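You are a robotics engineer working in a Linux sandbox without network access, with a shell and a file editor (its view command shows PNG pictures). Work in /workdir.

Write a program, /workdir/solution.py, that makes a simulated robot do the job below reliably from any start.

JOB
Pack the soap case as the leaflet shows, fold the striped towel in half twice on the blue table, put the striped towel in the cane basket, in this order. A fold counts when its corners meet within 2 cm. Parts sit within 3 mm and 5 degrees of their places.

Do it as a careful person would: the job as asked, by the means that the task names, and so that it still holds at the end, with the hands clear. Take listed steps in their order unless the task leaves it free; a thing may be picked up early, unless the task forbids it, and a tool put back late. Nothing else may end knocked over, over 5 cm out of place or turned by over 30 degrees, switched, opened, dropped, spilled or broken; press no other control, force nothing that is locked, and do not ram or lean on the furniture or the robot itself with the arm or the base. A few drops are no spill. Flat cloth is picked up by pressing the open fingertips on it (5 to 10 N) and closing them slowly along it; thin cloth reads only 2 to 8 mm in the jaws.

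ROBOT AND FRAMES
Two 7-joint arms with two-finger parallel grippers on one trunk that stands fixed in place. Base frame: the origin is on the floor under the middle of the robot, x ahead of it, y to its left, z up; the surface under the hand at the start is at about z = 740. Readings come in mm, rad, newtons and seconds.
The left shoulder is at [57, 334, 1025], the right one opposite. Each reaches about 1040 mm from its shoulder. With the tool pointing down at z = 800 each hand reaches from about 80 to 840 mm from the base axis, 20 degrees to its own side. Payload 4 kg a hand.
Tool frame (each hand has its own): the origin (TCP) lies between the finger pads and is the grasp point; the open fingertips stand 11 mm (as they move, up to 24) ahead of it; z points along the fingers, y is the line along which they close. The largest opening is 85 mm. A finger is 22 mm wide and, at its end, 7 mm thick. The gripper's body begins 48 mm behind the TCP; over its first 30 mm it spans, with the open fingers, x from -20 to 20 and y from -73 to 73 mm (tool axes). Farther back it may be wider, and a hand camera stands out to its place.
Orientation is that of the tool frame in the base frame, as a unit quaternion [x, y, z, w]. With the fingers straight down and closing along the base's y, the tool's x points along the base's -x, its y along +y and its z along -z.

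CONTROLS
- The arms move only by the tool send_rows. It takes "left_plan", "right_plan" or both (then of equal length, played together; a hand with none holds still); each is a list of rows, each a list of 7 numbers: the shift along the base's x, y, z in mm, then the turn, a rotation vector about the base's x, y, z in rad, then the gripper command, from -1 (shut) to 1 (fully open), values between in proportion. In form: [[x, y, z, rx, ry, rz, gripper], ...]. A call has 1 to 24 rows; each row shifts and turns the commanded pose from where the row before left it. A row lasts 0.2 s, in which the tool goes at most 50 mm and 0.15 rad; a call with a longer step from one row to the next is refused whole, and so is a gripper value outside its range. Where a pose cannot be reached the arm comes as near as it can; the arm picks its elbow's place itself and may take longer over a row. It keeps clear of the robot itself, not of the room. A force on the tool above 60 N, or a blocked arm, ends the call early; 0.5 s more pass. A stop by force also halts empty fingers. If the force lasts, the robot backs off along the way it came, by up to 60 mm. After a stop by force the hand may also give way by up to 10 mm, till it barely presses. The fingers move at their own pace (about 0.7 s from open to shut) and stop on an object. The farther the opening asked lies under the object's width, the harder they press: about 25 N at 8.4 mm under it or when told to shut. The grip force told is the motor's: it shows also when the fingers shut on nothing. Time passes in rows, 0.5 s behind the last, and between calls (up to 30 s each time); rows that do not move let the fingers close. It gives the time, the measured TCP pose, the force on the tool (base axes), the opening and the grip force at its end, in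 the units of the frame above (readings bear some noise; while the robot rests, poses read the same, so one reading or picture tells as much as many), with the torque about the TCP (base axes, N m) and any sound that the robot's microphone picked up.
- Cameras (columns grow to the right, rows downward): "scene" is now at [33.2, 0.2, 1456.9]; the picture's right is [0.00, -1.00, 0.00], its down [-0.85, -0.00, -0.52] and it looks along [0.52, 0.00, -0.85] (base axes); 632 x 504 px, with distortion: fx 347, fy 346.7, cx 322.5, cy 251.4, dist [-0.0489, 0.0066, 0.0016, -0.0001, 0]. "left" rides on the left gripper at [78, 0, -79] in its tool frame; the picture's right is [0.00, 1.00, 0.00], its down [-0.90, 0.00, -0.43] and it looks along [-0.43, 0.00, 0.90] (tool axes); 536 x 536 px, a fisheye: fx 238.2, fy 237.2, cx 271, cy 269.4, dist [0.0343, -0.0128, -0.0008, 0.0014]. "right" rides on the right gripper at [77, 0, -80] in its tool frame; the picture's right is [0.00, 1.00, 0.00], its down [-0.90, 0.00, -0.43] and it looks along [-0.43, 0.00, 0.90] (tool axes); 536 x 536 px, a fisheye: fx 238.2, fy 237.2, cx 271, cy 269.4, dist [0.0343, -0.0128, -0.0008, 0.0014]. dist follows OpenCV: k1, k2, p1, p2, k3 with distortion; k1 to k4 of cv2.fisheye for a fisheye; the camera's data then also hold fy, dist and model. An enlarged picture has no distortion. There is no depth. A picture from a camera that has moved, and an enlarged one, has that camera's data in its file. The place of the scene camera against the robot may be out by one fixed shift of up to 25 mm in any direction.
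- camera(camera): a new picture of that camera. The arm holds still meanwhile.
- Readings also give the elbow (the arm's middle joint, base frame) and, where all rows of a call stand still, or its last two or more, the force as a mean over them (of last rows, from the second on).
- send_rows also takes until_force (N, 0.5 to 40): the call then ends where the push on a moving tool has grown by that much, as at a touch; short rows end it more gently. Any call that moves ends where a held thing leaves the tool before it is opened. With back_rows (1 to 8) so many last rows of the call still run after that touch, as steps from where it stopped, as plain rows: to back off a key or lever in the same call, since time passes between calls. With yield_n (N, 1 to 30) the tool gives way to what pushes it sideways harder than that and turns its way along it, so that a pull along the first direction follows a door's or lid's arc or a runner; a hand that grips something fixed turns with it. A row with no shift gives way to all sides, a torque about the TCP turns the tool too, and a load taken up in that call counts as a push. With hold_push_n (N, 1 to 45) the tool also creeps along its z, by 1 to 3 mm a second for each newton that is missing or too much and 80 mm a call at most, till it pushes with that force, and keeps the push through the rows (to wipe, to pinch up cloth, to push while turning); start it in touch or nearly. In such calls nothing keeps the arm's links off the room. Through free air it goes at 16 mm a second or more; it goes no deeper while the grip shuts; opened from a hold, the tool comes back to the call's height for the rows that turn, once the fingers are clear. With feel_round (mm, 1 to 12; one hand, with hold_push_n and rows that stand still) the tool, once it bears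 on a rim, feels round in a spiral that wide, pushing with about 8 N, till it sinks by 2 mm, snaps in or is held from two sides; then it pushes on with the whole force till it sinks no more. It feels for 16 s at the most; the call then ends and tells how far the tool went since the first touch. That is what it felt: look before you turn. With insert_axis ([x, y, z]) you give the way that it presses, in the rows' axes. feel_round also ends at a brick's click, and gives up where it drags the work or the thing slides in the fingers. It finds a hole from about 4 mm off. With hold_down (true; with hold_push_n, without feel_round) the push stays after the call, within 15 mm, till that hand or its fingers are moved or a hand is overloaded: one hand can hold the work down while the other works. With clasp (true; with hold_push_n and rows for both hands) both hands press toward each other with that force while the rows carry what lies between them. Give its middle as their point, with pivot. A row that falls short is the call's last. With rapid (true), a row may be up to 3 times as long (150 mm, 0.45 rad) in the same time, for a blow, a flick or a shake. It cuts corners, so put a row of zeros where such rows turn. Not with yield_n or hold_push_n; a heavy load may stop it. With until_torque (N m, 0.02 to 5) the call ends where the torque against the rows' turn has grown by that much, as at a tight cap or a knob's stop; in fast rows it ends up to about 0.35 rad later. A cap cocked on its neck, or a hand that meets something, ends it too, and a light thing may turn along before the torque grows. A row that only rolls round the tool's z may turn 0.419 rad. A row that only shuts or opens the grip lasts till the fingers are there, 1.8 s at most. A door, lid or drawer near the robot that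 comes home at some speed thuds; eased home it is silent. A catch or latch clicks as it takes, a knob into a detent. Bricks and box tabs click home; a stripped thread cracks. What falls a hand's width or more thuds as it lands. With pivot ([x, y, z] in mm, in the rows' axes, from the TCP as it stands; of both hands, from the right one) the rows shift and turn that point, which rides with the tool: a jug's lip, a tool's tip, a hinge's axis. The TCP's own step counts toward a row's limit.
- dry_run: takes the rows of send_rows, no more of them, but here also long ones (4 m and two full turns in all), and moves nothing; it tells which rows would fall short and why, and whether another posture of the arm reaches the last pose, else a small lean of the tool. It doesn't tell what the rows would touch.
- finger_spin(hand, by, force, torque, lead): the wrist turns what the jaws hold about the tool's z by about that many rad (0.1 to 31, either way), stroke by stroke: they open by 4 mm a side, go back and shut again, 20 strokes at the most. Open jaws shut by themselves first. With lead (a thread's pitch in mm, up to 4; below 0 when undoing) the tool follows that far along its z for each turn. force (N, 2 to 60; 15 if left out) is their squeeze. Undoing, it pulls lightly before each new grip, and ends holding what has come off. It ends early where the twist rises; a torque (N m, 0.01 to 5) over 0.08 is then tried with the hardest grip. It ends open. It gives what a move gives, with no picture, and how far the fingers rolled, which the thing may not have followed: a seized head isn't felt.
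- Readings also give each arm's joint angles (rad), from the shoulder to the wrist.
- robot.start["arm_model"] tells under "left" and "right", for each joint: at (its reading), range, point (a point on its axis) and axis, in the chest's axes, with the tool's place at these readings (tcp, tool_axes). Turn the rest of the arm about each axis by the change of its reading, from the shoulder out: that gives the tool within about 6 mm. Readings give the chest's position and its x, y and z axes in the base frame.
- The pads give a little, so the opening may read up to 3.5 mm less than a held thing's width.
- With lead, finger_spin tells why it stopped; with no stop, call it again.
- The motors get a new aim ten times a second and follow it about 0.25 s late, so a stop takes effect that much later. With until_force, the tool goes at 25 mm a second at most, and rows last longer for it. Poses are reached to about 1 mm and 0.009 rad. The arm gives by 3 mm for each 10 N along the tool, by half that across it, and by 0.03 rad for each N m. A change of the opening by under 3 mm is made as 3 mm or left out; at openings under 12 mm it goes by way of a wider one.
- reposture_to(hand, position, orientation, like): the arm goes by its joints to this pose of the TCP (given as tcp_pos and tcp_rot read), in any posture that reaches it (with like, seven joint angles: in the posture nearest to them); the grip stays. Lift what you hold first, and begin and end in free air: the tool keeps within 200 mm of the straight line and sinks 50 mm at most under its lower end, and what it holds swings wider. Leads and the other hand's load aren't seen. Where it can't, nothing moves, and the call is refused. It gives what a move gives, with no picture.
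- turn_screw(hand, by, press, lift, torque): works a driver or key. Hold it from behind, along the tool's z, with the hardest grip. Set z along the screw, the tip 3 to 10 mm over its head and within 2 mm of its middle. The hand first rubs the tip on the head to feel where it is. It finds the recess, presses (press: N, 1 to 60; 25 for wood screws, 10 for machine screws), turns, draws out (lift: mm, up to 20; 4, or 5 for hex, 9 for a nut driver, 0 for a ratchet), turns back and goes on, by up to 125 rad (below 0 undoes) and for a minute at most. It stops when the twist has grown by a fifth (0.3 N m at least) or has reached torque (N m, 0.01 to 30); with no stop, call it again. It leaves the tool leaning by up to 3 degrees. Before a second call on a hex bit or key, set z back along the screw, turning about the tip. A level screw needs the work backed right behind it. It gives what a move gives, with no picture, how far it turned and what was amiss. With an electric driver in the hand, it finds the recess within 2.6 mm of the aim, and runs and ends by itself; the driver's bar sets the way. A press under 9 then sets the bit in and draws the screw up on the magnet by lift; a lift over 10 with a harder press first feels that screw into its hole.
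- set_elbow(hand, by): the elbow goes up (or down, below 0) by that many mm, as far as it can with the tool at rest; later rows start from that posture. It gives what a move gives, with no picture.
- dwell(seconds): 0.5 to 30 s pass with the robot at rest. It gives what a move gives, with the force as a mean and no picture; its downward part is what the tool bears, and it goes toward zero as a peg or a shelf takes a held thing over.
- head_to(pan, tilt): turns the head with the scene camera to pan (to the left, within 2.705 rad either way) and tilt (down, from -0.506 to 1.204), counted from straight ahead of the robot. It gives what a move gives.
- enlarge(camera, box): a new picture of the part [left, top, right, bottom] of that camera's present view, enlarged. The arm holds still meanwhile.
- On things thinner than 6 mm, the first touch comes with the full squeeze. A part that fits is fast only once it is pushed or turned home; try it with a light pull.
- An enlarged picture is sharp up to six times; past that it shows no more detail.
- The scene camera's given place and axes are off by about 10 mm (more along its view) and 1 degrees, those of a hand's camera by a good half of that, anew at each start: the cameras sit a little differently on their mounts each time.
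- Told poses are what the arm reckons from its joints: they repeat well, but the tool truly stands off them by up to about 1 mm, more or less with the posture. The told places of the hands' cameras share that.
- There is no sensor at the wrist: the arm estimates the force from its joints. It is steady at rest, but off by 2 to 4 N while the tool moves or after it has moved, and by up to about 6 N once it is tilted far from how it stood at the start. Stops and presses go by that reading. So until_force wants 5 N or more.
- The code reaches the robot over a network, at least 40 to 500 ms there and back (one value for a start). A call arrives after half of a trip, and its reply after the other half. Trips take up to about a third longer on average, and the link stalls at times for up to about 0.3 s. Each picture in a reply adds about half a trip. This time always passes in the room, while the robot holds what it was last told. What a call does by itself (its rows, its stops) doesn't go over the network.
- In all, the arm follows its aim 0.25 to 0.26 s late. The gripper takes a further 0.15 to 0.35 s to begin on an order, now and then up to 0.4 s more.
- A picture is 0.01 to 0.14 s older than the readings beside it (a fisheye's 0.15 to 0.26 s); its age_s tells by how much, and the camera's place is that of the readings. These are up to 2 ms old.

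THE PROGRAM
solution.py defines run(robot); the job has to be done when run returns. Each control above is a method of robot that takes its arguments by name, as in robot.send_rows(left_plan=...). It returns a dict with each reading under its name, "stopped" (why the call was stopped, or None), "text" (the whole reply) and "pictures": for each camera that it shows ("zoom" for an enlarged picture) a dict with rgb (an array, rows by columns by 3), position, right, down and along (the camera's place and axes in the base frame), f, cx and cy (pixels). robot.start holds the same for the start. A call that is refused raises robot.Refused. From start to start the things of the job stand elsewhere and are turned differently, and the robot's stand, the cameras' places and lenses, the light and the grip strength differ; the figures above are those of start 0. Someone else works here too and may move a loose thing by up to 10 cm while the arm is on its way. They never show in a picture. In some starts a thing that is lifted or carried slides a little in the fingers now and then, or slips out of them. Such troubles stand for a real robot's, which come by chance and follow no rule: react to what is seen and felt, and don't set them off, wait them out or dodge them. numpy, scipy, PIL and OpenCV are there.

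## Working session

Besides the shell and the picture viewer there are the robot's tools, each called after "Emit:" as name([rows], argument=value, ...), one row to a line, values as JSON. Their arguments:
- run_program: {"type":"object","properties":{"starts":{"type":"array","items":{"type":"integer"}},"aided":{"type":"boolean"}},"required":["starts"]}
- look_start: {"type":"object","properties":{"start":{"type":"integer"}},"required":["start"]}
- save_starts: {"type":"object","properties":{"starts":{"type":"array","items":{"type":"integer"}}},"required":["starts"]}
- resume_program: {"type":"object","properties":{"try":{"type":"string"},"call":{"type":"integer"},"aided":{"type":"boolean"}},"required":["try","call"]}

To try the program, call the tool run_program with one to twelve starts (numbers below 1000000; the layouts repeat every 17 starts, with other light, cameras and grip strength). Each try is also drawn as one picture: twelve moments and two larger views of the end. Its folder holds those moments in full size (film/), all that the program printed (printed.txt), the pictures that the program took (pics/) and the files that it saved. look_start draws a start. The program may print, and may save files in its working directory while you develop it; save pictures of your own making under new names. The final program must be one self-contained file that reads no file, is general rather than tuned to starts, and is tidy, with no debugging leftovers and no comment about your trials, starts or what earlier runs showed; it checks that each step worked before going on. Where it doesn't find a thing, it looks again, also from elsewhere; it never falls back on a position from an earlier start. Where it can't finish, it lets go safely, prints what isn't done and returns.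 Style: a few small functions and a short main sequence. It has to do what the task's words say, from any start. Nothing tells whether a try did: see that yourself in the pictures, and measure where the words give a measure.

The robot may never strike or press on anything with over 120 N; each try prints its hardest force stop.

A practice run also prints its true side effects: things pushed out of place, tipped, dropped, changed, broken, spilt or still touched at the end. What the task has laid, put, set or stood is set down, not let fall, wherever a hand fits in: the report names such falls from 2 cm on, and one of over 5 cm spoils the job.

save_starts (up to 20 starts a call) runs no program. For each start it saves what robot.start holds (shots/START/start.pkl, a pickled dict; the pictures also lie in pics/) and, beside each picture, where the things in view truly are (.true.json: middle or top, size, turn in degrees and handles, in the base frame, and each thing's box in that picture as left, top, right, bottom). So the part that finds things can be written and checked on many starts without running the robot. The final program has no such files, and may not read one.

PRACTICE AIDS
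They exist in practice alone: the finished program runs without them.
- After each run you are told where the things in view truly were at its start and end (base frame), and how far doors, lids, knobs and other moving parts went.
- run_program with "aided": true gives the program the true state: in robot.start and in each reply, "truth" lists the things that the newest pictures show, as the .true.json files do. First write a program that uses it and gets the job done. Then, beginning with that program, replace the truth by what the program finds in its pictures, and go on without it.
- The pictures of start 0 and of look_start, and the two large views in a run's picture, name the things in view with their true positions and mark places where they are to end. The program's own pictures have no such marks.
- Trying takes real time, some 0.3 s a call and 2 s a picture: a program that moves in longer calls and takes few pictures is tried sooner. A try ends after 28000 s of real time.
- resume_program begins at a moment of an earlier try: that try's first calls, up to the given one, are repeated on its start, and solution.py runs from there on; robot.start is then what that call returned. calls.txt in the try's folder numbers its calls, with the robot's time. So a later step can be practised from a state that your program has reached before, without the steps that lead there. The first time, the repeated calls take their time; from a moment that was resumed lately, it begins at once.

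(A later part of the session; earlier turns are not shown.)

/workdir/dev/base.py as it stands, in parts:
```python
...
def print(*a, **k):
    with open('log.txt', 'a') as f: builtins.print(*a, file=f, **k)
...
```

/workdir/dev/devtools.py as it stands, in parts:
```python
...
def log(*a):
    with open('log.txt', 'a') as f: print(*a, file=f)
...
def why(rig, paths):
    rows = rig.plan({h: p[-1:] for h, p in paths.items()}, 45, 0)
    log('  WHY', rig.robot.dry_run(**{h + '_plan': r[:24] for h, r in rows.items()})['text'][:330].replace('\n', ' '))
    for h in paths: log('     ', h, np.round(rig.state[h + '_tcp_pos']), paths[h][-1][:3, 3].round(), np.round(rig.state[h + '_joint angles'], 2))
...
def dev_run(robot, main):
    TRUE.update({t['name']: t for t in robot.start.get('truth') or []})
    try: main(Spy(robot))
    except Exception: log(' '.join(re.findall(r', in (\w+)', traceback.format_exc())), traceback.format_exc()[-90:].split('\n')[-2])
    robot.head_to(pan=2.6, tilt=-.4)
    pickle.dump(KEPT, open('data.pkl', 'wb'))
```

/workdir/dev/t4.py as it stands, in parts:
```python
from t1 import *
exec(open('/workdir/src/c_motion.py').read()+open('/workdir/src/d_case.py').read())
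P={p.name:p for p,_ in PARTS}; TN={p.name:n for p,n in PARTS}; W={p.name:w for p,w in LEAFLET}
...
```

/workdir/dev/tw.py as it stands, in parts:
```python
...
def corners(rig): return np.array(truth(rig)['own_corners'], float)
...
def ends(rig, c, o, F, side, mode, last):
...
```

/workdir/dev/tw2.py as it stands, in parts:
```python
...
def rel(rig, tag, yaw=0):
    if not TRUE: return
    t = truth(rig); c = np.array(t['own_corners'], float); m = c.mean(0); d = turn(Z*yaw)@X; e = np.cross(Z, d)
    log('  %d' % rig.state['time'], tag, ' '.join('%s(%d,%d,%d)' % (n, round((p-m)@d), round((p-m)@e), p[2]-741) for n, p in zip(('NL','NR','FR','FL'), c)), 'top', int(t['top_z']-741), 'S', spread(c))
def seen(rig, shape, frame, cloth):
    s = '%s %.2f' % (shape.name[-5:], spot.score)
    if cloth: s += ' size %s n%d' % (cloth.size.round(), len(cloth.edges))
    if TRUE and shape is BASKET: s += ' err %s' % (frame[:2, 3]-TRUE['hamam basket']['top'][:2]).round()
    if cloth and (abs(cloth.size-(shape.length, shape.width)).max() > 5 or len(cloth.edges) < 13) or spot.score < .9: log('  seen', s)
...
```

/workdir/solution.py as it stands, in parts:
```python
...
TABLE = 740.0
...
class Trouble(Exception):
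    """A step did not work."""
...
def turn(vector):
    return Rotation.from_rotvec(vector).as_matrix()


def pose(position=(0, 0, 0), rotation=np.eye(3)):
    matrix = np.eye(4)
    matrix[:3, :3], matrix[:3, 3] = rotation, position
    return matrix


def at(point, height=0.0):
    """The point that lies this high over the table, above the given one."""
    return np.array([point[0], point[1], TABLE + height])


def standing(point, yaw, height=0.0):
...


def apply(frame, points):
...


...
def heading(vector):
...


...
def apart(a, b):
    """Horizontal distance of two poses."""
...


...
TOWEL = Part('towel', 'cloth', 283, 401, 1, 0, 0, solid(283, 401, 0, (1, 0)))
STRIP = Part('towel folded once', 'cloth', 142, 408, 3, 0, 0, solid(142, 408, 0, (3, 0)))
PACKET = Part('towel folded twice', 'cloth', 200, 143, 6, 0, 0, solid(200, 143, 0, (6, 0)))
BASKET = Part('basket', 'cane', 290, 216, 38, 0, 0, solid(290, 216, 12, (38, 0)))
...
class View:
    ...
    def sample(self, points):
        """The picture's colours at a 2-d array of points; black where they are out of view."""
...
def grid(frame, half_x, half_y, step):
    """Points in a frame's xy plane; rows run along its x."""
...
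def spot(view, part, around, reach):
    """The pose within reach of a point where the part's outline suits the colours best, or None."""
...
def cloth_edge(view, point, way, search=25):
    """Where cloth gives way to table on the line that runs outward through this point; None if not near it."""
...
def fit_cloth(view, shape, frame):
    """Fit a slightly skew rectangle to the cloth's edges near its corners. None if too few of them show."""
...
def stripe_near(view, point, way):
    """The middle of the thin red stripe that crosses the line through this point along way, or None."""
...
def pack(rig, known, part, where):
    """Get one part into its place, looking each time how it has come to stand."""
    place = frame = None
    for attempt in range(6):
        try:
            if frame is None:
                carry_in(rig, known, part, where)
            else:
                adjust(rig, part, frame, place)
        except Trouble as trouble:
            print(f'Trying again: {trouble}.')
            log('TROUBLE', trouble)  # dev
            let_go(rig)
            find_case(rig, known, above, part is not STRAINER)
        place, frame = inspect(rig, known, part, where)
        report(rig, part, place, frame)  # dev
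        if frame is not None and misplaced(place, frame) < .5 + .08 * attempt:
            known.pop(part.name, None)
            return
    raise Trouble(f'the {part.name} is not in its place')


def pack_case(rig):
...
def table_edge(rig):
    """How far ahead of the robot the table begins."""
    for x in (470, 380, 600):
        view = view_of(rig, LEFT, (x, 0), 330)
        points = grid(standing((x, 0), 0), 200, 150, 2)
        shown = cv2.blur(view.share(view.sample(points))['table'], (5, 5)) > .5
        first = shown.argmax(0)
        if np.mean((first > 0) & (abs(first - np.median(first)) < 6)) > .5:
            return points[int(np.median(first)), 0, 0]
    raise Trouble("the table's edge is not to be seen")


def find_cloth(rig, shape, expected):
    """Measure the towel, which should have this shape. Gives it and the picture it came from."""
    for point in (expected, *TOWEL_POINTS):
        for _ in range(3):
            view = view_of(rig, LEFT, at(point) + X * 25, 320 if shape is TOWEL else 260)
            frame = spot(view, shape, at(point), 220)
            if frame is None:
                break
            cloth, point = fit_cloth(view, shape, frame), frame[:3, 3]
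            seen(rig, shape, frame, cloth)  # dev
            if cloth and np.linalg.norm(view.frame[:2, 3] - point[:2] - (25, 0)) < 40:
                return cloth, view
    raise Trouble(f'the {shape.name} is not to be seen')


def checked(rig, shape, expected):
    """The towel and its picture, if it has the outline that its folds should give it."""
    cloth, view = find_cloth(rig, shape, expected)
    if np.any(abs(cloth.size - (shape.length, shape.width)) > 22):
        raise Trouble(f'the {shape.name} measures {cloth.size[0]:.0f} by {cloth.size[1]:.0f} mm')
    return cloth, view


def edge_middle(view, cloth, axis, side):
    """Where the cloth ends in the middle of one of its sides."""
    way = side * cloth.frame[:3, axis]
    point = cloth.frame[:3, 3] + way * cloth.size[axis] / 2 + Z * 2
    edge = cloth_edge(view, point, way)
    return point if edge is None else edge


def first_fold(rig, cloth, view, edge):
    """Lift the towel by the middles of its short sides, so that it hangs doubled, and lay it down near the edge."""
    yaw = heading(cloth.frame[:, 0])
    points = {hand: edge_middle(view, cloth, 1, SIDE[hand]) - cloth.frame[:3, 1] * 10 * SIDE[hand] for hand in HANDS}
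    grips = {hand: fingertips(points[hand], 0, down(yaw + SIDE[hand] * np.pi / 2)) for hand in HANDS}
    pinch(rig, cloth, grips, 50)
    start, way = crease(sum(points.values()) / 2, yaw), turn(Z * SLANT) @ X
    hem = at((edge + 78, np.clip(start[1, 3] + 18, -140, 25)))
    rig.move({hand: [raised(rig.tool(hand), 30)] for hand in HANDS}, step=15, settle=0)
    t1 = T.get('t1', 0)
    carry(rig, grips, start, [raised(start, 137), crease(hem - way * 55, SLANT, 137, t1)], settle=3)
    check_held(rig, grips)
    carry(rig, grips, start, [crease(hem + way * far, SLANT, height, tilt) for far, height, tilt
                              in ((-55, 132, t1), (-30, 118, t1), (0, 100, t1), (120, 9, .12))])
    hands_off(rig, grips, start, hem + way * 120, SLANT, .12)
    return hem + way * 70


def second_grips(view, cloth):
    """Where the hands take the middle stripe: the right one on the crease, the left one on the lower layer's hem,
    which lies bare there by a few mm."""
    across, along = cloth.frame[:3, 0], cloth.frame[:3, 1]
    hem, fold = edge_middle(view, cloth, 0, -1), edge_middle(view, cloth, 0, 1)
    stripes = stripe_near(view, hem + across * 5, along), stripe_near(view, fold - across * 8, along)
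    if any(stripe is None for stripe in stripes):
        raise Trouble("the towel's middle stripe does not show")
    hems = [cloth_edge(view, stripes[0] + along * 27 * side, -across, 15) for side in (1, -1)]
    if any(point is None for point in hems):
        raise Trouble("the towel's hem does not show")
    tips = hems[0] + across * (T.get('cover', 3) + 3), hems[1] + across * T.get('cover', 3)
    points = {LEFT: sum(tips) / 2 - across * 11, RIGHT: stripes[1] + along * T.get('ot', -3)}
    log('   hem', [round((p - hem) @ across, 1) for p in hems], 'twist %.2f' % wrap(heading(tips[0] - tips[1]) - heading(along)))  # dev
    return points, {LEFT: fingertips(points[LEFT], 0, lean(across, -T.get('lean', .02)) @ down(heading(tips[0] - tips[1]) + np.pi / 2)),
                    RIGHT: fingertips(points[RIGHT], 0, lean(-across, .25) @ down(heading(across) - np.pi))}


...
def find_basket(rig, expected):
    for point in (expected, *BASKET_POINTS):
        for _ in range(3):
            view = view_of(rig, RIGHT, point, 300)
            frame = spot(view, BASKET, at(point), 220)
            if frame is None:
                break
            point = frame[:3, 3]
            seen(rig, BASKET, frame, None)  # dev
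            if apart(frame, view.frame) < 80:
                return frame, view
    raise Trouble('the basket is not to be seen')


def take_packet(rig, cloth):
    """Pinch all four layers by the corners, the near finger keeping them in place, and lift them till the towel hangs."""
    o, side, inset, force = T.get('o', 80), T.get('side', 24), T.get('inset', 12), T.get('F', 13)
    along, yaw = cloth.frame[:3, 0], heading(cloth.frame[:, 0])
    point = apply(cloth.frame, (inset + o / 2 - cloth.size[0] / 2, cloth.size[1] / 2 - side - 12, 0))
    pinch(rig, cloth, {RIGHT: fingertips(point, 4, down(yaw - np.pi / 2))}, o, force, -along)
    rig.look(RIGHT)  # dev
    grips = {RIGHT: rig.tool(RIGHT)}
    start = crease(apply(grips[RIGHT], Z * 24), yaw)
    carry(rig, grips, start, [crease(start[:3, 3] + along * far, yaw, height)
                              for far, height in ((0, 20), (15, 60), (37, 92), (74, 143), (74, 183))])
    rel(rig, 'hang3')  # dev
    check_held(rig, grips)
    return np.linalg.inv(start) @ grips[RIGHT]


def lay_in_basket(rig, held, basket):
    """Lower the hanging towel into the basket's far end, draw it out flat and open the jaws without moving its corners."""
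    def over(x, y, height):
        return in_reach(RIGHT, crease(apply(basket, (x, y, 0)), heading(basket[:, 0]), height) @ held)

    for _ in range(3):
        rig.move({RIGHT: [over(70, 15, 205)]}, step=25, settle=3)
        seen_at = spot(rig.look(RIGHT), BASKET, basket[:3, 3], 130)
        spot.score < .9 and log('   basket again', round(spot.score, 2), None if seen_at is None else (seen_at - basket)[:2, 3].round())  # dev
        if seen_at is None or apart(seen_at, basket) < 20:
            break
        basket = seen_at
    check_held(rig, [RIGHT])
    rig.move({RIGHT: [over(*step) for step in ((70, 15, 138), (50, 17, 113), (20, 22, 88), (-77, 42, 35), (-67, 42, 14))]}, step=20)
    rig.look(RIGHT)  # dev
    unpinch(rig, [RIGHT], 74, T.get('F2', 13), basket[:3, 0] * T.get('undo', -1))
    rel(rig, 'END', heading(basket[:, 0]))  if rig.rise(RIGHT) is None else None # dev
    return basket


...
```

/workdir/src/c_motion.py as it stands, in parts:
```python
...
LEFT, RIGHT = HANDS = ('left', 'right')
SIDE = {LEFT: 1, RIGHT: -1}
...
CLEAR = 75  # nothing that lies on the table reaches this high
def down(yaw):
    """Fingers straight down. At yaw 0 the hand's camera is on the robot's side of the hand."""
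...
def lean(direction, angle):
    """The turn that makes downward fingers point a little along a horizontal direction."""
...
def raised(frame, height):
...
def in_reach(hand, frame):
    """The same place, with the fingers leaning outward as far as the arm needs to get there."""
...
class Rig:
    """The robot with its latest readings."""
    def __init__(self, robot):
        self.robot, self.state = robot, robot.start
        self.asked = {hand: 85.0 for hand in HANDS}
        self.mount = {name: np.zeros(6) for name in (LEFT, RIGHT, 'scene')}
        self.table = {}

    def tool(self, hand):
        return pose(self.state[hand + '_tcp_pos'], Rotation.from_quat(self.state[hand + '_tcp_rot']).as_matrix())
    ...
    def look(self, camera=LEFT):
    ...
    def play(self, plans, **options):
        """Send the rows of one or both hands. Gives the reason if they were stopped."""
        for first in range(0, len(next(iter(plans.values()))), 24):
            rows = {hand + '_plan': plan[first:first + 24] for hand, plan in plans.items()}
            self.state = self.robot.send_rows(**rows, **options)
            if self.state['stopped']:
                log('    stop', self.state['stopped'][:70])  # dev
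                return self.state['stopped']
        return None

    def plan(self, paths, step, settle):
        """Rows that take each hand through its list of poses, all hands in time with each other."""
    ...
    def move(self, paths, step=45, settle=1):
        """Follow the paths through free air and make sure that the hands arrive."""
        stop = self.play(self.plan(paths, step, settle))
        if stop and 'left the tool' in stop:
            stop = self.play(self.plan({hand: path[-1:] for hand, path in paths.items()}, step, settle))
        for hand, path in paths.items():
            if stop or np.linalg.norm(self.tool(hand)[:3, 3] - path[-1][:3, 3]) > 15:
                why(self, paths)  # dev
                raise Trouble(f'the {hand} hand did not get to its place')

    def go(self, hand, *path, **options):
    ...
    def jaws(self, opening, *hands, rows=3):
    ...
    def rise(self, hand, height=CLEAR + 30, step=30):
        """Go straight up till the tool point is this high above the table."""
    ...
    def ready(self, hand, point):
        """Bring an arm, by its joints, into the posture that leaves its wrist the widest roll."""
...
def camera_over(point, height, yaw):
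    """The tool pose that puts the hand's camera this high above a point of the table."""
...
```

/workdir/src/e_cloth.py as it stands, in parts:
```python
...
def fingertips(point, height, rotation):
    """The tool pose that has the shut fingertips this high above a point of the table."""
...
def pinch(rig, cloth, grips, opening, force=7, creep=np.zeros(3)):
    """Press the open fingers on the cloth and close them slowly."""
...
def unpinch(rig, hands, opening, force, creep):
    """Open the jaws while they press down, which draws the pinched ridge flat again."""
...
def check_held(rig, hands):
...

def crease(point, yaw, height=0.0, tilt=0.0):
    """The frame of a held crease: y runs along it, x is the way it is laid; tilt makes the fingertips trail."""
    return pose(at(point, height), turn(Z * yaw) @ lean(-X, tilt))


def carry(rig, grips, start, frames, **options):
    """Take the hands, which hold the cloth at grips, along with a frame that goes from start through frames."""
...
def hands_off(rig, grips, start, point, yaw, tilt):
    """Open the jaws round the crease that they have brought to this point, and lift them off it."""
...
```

View /workdir/my/a1.png

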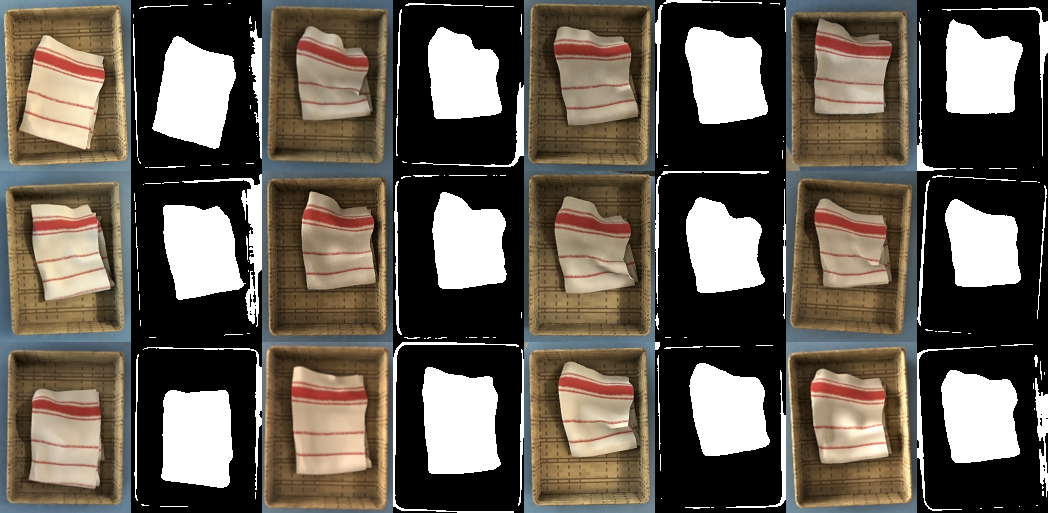

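```bash
cd /workdir; cp src/f_towel.py dev/f_towel_049.py; cat > src/f_towel.py <<'E'
# ---------------------------------------------------------------- the towel

TOWEL_POINTS = ((560, -50), (480, 120), (520, -200), (680, 50))
BASKET_POINTS = ((600, -430), (500, -520), (700, -300), (520, -250))
SLANT = -.24  # of the towel after its first fold; the far forearm then passes the near wrist
COVER = 2.2  # how far the left fingers reach onto the lower hem for the second fold
CORNER_GRIP = (80, 12, 24)  # opening, and distances from the towel's open end and from its hem, for carrying it


def park(rig, hand):
    rig.rise(hand, 150)
    rig.go(hand, pose((460, 360 * SIDE[hand], 1020), down(SIDE[hand] * 2.2)), settle=0)


def view_of(rig, hand, point, height):
    rig.rise(hand, 150)
    rig.go(hand, camera_over(point, height, SIDE[hand] * (np.pi if hand == LEFT else np.pi / 2)), settle=2)
    return rig.look(hand)


def table_edge(rig):
    """How far ahead of the robot the table begins."""
    for x in (470, 380, 600):
        view = view_of(rig, LEFT, (x, 0), 330)
        points = grid(standing((x, 0), 0), 200, 150, 2)
        shown = cv2.blur(view.share(view.sample(points))['table'], (5, 5)) > .5
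        first = shown.argmax(0)
        if np.mean((first > 0) & (abs(first - np.median(first)) < 6)) > .5:
            return points[int(np.median(first)), 0, 0]
    raise Trouble("the table's edge is not to be seen")


def find_cloth(rig, shape, expected):
    """Measure the towel, which should have this shape. Gives it and the picture it came from."""
    park(rig, RIGHT)
    for point in (expected, *TOWEL_POINTS):
        for _ in range(3):
            view = view_of(rig, LEFT, at(point) + X * 25, 320 if shape is TOWEL else 260)
            frame = spot(view, shape, at(point), 220)
            if frame is None:
                break
            cloth, point = fit_cloth(view, shape, frame), frame[:3, 3]
            seen(rig, shape, frame, cloth)  # dev
            if cloth and np.linalg.norm(view.frame[:2, 3] - point[:2] - (25, 0)) < 40:
                return cloth, view
    raise Trouble(f'the {shape.name} is not to be seen')


def checked(rig, shape, expected):
    """The towel and its picture, if it has the outline that its folds should give it."""
    cloth, view = find_cloth(rig, shape, expected)
    if np.any(abs(cloth.size - (shape.length, shape.width)) > 22):
        raise Trouble(f'the {shape.name} measures {cloth.size[0]:.0f} by {cloth.size[1]:.0f} mm')
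    return cloth, view


def edge_middle(view, cloth, axis, side):
    """Where the cloth ends in the middle of one of its sides."""
    way = side * cloth.frame[:3, axis]
    point = cloth.frame[:3, 3] + way * cloth.size[axis] / 2 + Z * 2
    edge = cloth_edge(view, point, way)
    return point if edge is None else edge


def first_fold(rig, cloth, view, edge):
    """Lift the towel by the middles of its short sides, so that it hangs doubled, and lay it down near the edge."""
    yaw = heading(cloth.frame[:, 0])
    points = {hand: edge_middle(view, cloth, 1, SIDE[hand]) - cloth.frame[:3, 1] * 10 * SIDE[hand] for hand in HANDS}
    grips = {hand: fingertips(points[hand], 0, down(yaw + SIDE[hand] * np.pi / 2)) for hand in HANDS}
    pinch(rig, cloth, grips, 50)
    start, way = crease(sum(points.values()) / 2, yaw), turn(Z * SLANT) @ X
    hem = at((edge + 78, np.clip(start[1, 3] + 18, -140, 25)))
    rig.move({hand: [raised(rig.tool(hand), 30)] for hand in HANDS}, step=15, settle=0)
    carry(rig, grips, start, [raised(start, 137), crease(hem - way * 55, SLANT, 137, .25)], settle=3)
    check_held(rig, grips)
    carry(rig, grips, start, [crease(hem + way * far, SLANT, height, tilt) for far, height, tilt
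                              in ((-55, 132, .25), (-30, 118, .25), (0, 100, .25), (120, 9, .12))])
    hands_off(rig, grips, start, hem + way * 120, SLANT, .12)
    return hem + way * 70


def second_grips(view, cloth):
    """Where the hands take the middle stripe: the right one on the crease, the left one on the lower layer's hem,
    which lies bare there by a few mm."""
    across, along = cloth.frame[:3, 0], cloth.frame[:3, 1]
    hem, fold = edge_middle(view, cloth, 0, -1), edge_middle(view, cloth, 0, 1)
    stripes = stripe_near(view, hem + across * 5, along), stripe_near(view, fold - across * 8, along)
    if any(stripe is None for stripe in stripes):
        raise Trouble("the towel's middle stripe does not show")
    hems = [cloth_edge(view, stripes[0] + along * 27 * side, -across, 15) for side in (1, -1)]
    if any(point is None for point in hems):
        raise Trouble("the towel's hem does not show")
    tips = hems[0] + across * (COVER + 3), hems[1] + across * COVER
    points = {LEFT: sum(tips) / 2 - across * 11, RIGHT: stripes[1] - along * 2.5}
    rotations = {LEFT: lean(across, -.02) @ down(heading(tips[0] - tips[1]) + np.pi / 2),
                 RIGHT: lean(-across, .25) @ down(heading(across) - np.pi)}
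    return points, {hand: fingertips(points[hand], 0, rotations[hand]) for hand in HANDS}


def draw_over_edge(rig, grips, start, goal):
    """Lower the hanging towel in front of the table and draw it onto the top, which evens out its ends.

    Meanwhile the left fingers trail and the right ones stay a little higher, so that the layers do not fan out."""
    paths = {LEFT: [], RIGHT: []}
    for far, height, tilt, trail in ((-75, 205, 0, .32), (-75, 130, 0, .32), (135, 100, .15, .17), (190, 11, .15, 0)):
        carried = crease(goal + X * far, 0, height, tilt) @ np.linalg.inv(start)
        tips = apply(carried @ grips[LEFT], Z * 24)
        paths[LEFT].append(pose(tips, lean(-X, trail)) @ pose(-tips) @ carried @ grips[LEFT])
        paths[RIGHT].append(raised(carried @ grips[RIGHT], 14 * (trail > 0)))
    rig.move(paths, step=20, settle=3)
    hands_off(rig, grips, start, goal + X * 190, 0, .15)


def second_fold(rig, cloth, view, edge):
    """Lift the folded towel by its middle, turn it by a quarter and lay it down doubled."""
    across, along = cloth.frame[:3, 0], cloth.frame[:3, 1]
    points, grips = second_grips(view, cloth)
    beside = {hand: at(points[hand] + Y * 130 * SIDE[hand], 140) for hand in HANDS}
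    rig.move({hand: [pose(beside[hand], down(2.4 * SIDE[hand])), pose(beside[hand], grips[hand][:3, :3])] for hand in HANDS},
             settle=0)
    pinch(rig, cloth, grips, 48, creep=along * .3)
    grips = {LEFT: pose(along * 6.6) @ grips[LEFT], RIGHT: pose(along * 6.6 + across * 4) @ grips[RIGHT]}
    start = crease(sum(points.values()) / 2 + along * 6.6, heading(along))
    origin, goal = start[:3, 3], at((edge + 48, max(cloth.frame[1, 3], .8 * (edge - 427))))
    rig.move({hand: [raised(rig.tool(hand), 30)] for hand in HANDS}, step=15, settle=0)
    carry(rig, grips, start, [crease(origin + (goal - origin) * share, heading(along) * (1 - share), 205 * up) for share, up
                              in ((0, .3), (.05, .55), (.15, .8), (.3, 1), (.5, 1), (.75, 1), (1, 1))], settle=3)
    check_held(rig, grips)
    draw_over_edge(rig, grips, start, goal)
    return goal + X * 105


def with_towel(rig, shape, expected, step):
    """Measure the towel and do a step with it; start again as long as the towel keeps its shape."""
    for _ in range(4):
        cloth, view = checked(rig, shape, expected)
        try:
            return step(cloth, view)
        except Trouble as trouble:
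            print(f'Trying again: {trouble}.')
            log('TROUBLE', trouble)  # dev
            set_down(rig)
            expected = cloth.frame[:3, 3]
    raise Trouble(f'the {shape.name} could not be picked up')


def fold_towel(rig):
    """Fold the towel twice. Gives the place where it then lies."""
    edge = table_edge(rig)
    place = with_towel(rig, TOWEL, TOWEL_POINTS[0], lambda cloth, view: first_fold(rig, cloth, view, edge))
    rel(rig, 'fold1', SLANT)  # dev
    place = with_towel(rig, STRIP, place, lambda cloth, view: second_fold(rig, cloth, view, edge))
    rel(rig, 'fold2')  # dev
    return checked(rig, PACKET, place)[0].frame[:3, 3]


# ---------------------------------------------------------------- the basket

def find_basket(rig, expected):
    """The basket's pose and the picture it came from."""
    for point in (expected, *BASKET_POINTS):
        for _ in range(3):
            view = view_of(rig, RIGHT, point, 300)
            frame = spot(view, BASKET, at(point), 220)
            if frame is None:
                break
            point = frame[:3, 3]
            seen(rig, BASKET, frame, None)  # dev
            if apart(frame, view.frame) < 80:
                return frame, view
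    raise Trouble('the basket is not to be seen')


def firmly(rig):
    """The hardest push that the open fingers bear without folding back."""
    return np.clip(.58 * rig.strength, 12, 17)


def take_packet(rig, cloth):
    """Pinch all four layers by the corners, the near finger keeping them in place, and lift them till the towel hangs."""
    opening, inset, side = CORNER_GRIP
    along, yaw = cloth.frame[:3, 0], heading(cloth.frame[:, 0])
    point = apply(cloth.frame, (inset + opening / 2 - cloth.size[0] / 2, cloth.size[1] / 2 - side - 12, 0))
    pinch(rig, cloth, {RIGHT: fingertips(point, 4, down(yaw - np.pi / 2))}, opening, firmly(rig), -along)
    rig.look(RIGHT)  # dev
    grips = {RIGHT: rig.tool(RIGHT)}
    start = crease(apply(grips[RIGHT], Z * 24), yaw)
    carry(rig, grips, start, [crease(start[:3, 3] + along * far, yaw, height)
                              for far, height in ((0, 20), (15, 60), (37, 92), (74, 143), (74, 183))])
    rel(rig, 'hang3')  # dev
    check_held(rig, grips)
    return np.linalg.inv(start) @ grips[RIGHT]


def lay_in_basket(rig, held, basket):
    """Lower the hanging towel into the basket's far end, draw it out flat and open the jaws without moving its corners."""
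    def over(x, y, height):
        return in_reach(RIGHT, crease(apply(basket, (x, y, 0)), heading(basket[:, 0]), height) @ held)

    for _ in range(3):
        rig.move({RIGHT: [over(70, 15, 205)]}, step=25, settle=3)
        seen_at = spot(rig.look(RIGHT), BASKET, basket[:3, 3], 130)
        spot.score < .9 and log('   basket again', round(spot.score, 2), None if seen_at is None else (seen_at - basket)[:2, 3].round())  # dev
        if seen_at is None or apart(seen_at, basket) < 20:
            break
        basket = seen_at
    check_held(rig, [RIGHT])
    rig.move({RIGHT: [over(*step) for step in ((70, 15, 138), (50, 17, 113), (20, 22, 88), (-77, 42, 35), (-67, 42, 14))]}, step=20)
    unpinch(rig, [RIGHT], 74, 13, -basket[:3, 0])
    rig.rise(RIGHT)
    rel(rig, 'END', heading(basket[:, 0]))  # dev
    return basket[:3, 3]


def towel_inside(view, basket):
    """Whether the basket holds the folded towel, with no part of it over the rim."""
    points = grid(np.eye(4), BASKET.length / 2 + 20, BASKET.width / 2 + 20, 2)
    share = view.share(view.sample(apply(raised(basket, 8), points)))
    cloth = cv2.erode(np.uint8(cv2.blur(share['cloth'] - share['cane'], (7, 7)) > .2), np.ones((9, 9)), borderValue=0) > 0
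    inside = np.all(abs(points[..., :2]) < (BASKET.length / 2, BASKET.width / 2), -1)
    log('   inside', round(np.sum(cloth & inside) * 4 / (PACKET.length * PACKET.width), 2), np.sum(cloth & ~inside))  # dev
    return np.sum(cloth & inside) * 4 > .4 * PACKET.length * PACKET.width and np.sum(cloth & ~inside) < 40


def stow_towel(rig, place):
    """Put the folded towel, which lies at this place, in the basket."""
    def carry_over(cloth, view):
        park(rig, LEFT)
        return lay_in_basket(rig, take_packet(rig, cloth), basket)

    basket, _ = find_basket(rig, BASKET_POINTS[0])
    basket, view = find_basket(rig, with_towel(rig, PACKET, place, carry_over))
    if not towel_inside(view, basket):
        raise Trouble('the towel does not lie wholly in the basket')


E
cat > src/z_main.py <<'E'
# ---------------------------------------------------------------- the job

def withdraw(rig):
    """Set down whatever is still held and take both hands away from the work."""
    for step in (set_down, lambda r: park(r, LEFT), lambda r: park(r, RIGHT)):
        try:
            step(rig)
        except (Trouble, rig.robot.Refused) as trouble:
            print(f'While withdrawing: {trouble}.')


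def run(robot):
    rig = Rig(robot)
    left_to_do = ['pack the soap case', 'fold the towel twice', 'put the towel in the basket']
    try:
        rig.ready(RIGHT, (420, -380, 1040))
        rig.ready(LEFT, (520, 340, 1040))
        pack_case(rig)
        left_to_do.pop(0)
        place = fold_towel(rig)
        left_to_do.pop(0)
        stow_towel(rig, place)
        print('The job is done.')
    except (Trouble, robot.Refused) as trouble:
        print(f'Stopped: {trouble}. Not done: {", ".join(left_to_do)}.')
        log('STOPPED', trouble)  # dev
    withdraw(rig)
E
python3 - <<'E'
import re
p='/workdir/src/e_cloth.py'; s=open(p).read()
s=s.replace('''def crease(point''','''def set_down(rig):
    """Lower what shut jaws may still hold till it is borne, and let go of it."""
    tools = {hand: rig.tool(hand) for hand in HANDS if not rig.asked[hand]}
    if tools:
        drop = min(tool[2, 3] for tool in tools.values()) - TABLE - 30
        onto_table = X * max(0, 450 - min(tool[0, 3] for tool in tools.values())) * (drop > CLEAR)
        paths = {hand: [pose(onto_table) @ tool, pose(onto_table - Z * drop) @ tool] for hand, tool in tools.items()}
        rig.play(rig.plan(paths, 20, 0), until_force=8)
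        rig.jaws(40, *tools)
    for hand in HANDS:
        rig.rise(hand, 150)


def crease(point''')
open(p,'w').write(s)
p='/workdir/src/c_motion.py'; s=open(p).read()
s=s.replace('''        self.table = {}
''','''        self.table = {}
        self.strength = 0.0
''')
s=s.replace('''            self.state = self.robot.send_rows(**rows, **options)
''','''            self.state = self.robot.send_rows(**rows, **options)
            self.strength = max(self.strength, *(self.state[hand + '_grip_force'] for hand in HANDS))
''')
s=s.replace('''        stop = self.play(self.plan(paths, step, settle))
        if stop and 'left the tool' in stop:
            stop = self.play(self.plan({hand: path[-1:] for hand, path in paths.items()}, step, settle))
        for hand, path in paths.items():
            if stop or np.linalg.norm(self.tool(hand)[:3, 3] - path[-1][:3, 3]) > 15:
                why(self, paths)  # dev
                raise Trouble(f'the {hand} hand did not get to its place')
''','''        for _ in range(2):
            stop = self.play(self.plan(paths, step, settle))
            paths = {hand: path[-1:] for hand, path in paths.items()}
            if stop and 'left the tool' not in stop:
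                break
            if not stop and all(np.linalg.norm((self.tool(hand) - goal)[:3, 3]) < 15 for hand, (goal,) in paths.items()):
                return
            stop or why(self, paths)  # dev
        raise Trouble(f'the {" or the ".join(paths)} hand did not get to its place')
''')
open(p,'w').write(s)
E
cat > dev/build.sh <<'E'
#!/bin/bash
# dev build: sources + dev tools + given files (the last one defines main/run)
cd /workdir; cat src/[a-z]_*.py dev/devtools.py dev/tw2.py $@ > solution.py; python3 -c "exec(open('solution.py').read())"
E
cat > dev/final.sh <<'E'
#!/bin/bash
cd /workdir; cat src/[a-z]_*.py | grep -v '# dev$' | python3 -c "
import re,sys
print(re.sub(r'\n{4,}','\n\n\n',sys.stdin.read()).strip())" > solution.py; python3 -c "exec(open('solution.py').read())"; python3 -m pyflakes solution.py 2>&1 | head; wc solution.py
E
chmod +x dev/final.sh
cat > dev/m4.py <<'E'
whole = run
def run(robot): dev_run(robot, whole)
E
dev/final.sh; grep -n "log(\|rel(\|seen(\|note(" solution.py | head; dev/build.sh dev/m4.py
```

```text
python3.13: No module named pyflakes
 1176  7369 55024 solution.py
123:    r, g, b = np.moveaxis(np.log(np.maximum(rgb, 0) + 8), -1, 0)
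289:        patch = np.log(np.maximum(view.sample(apply(frame, hole + offsets)).mean(-1), 0) + 8)
```

```bash
cd /workdir; sed -i 's/        rig.jaws(40, \*tools)/        rig.jaws(min(85, max(map(rig.opening, tools)) + 35), *tools)/' src/e_cloth.py; dev/build.sh dev/m4.py
```

```text
(no output)
```

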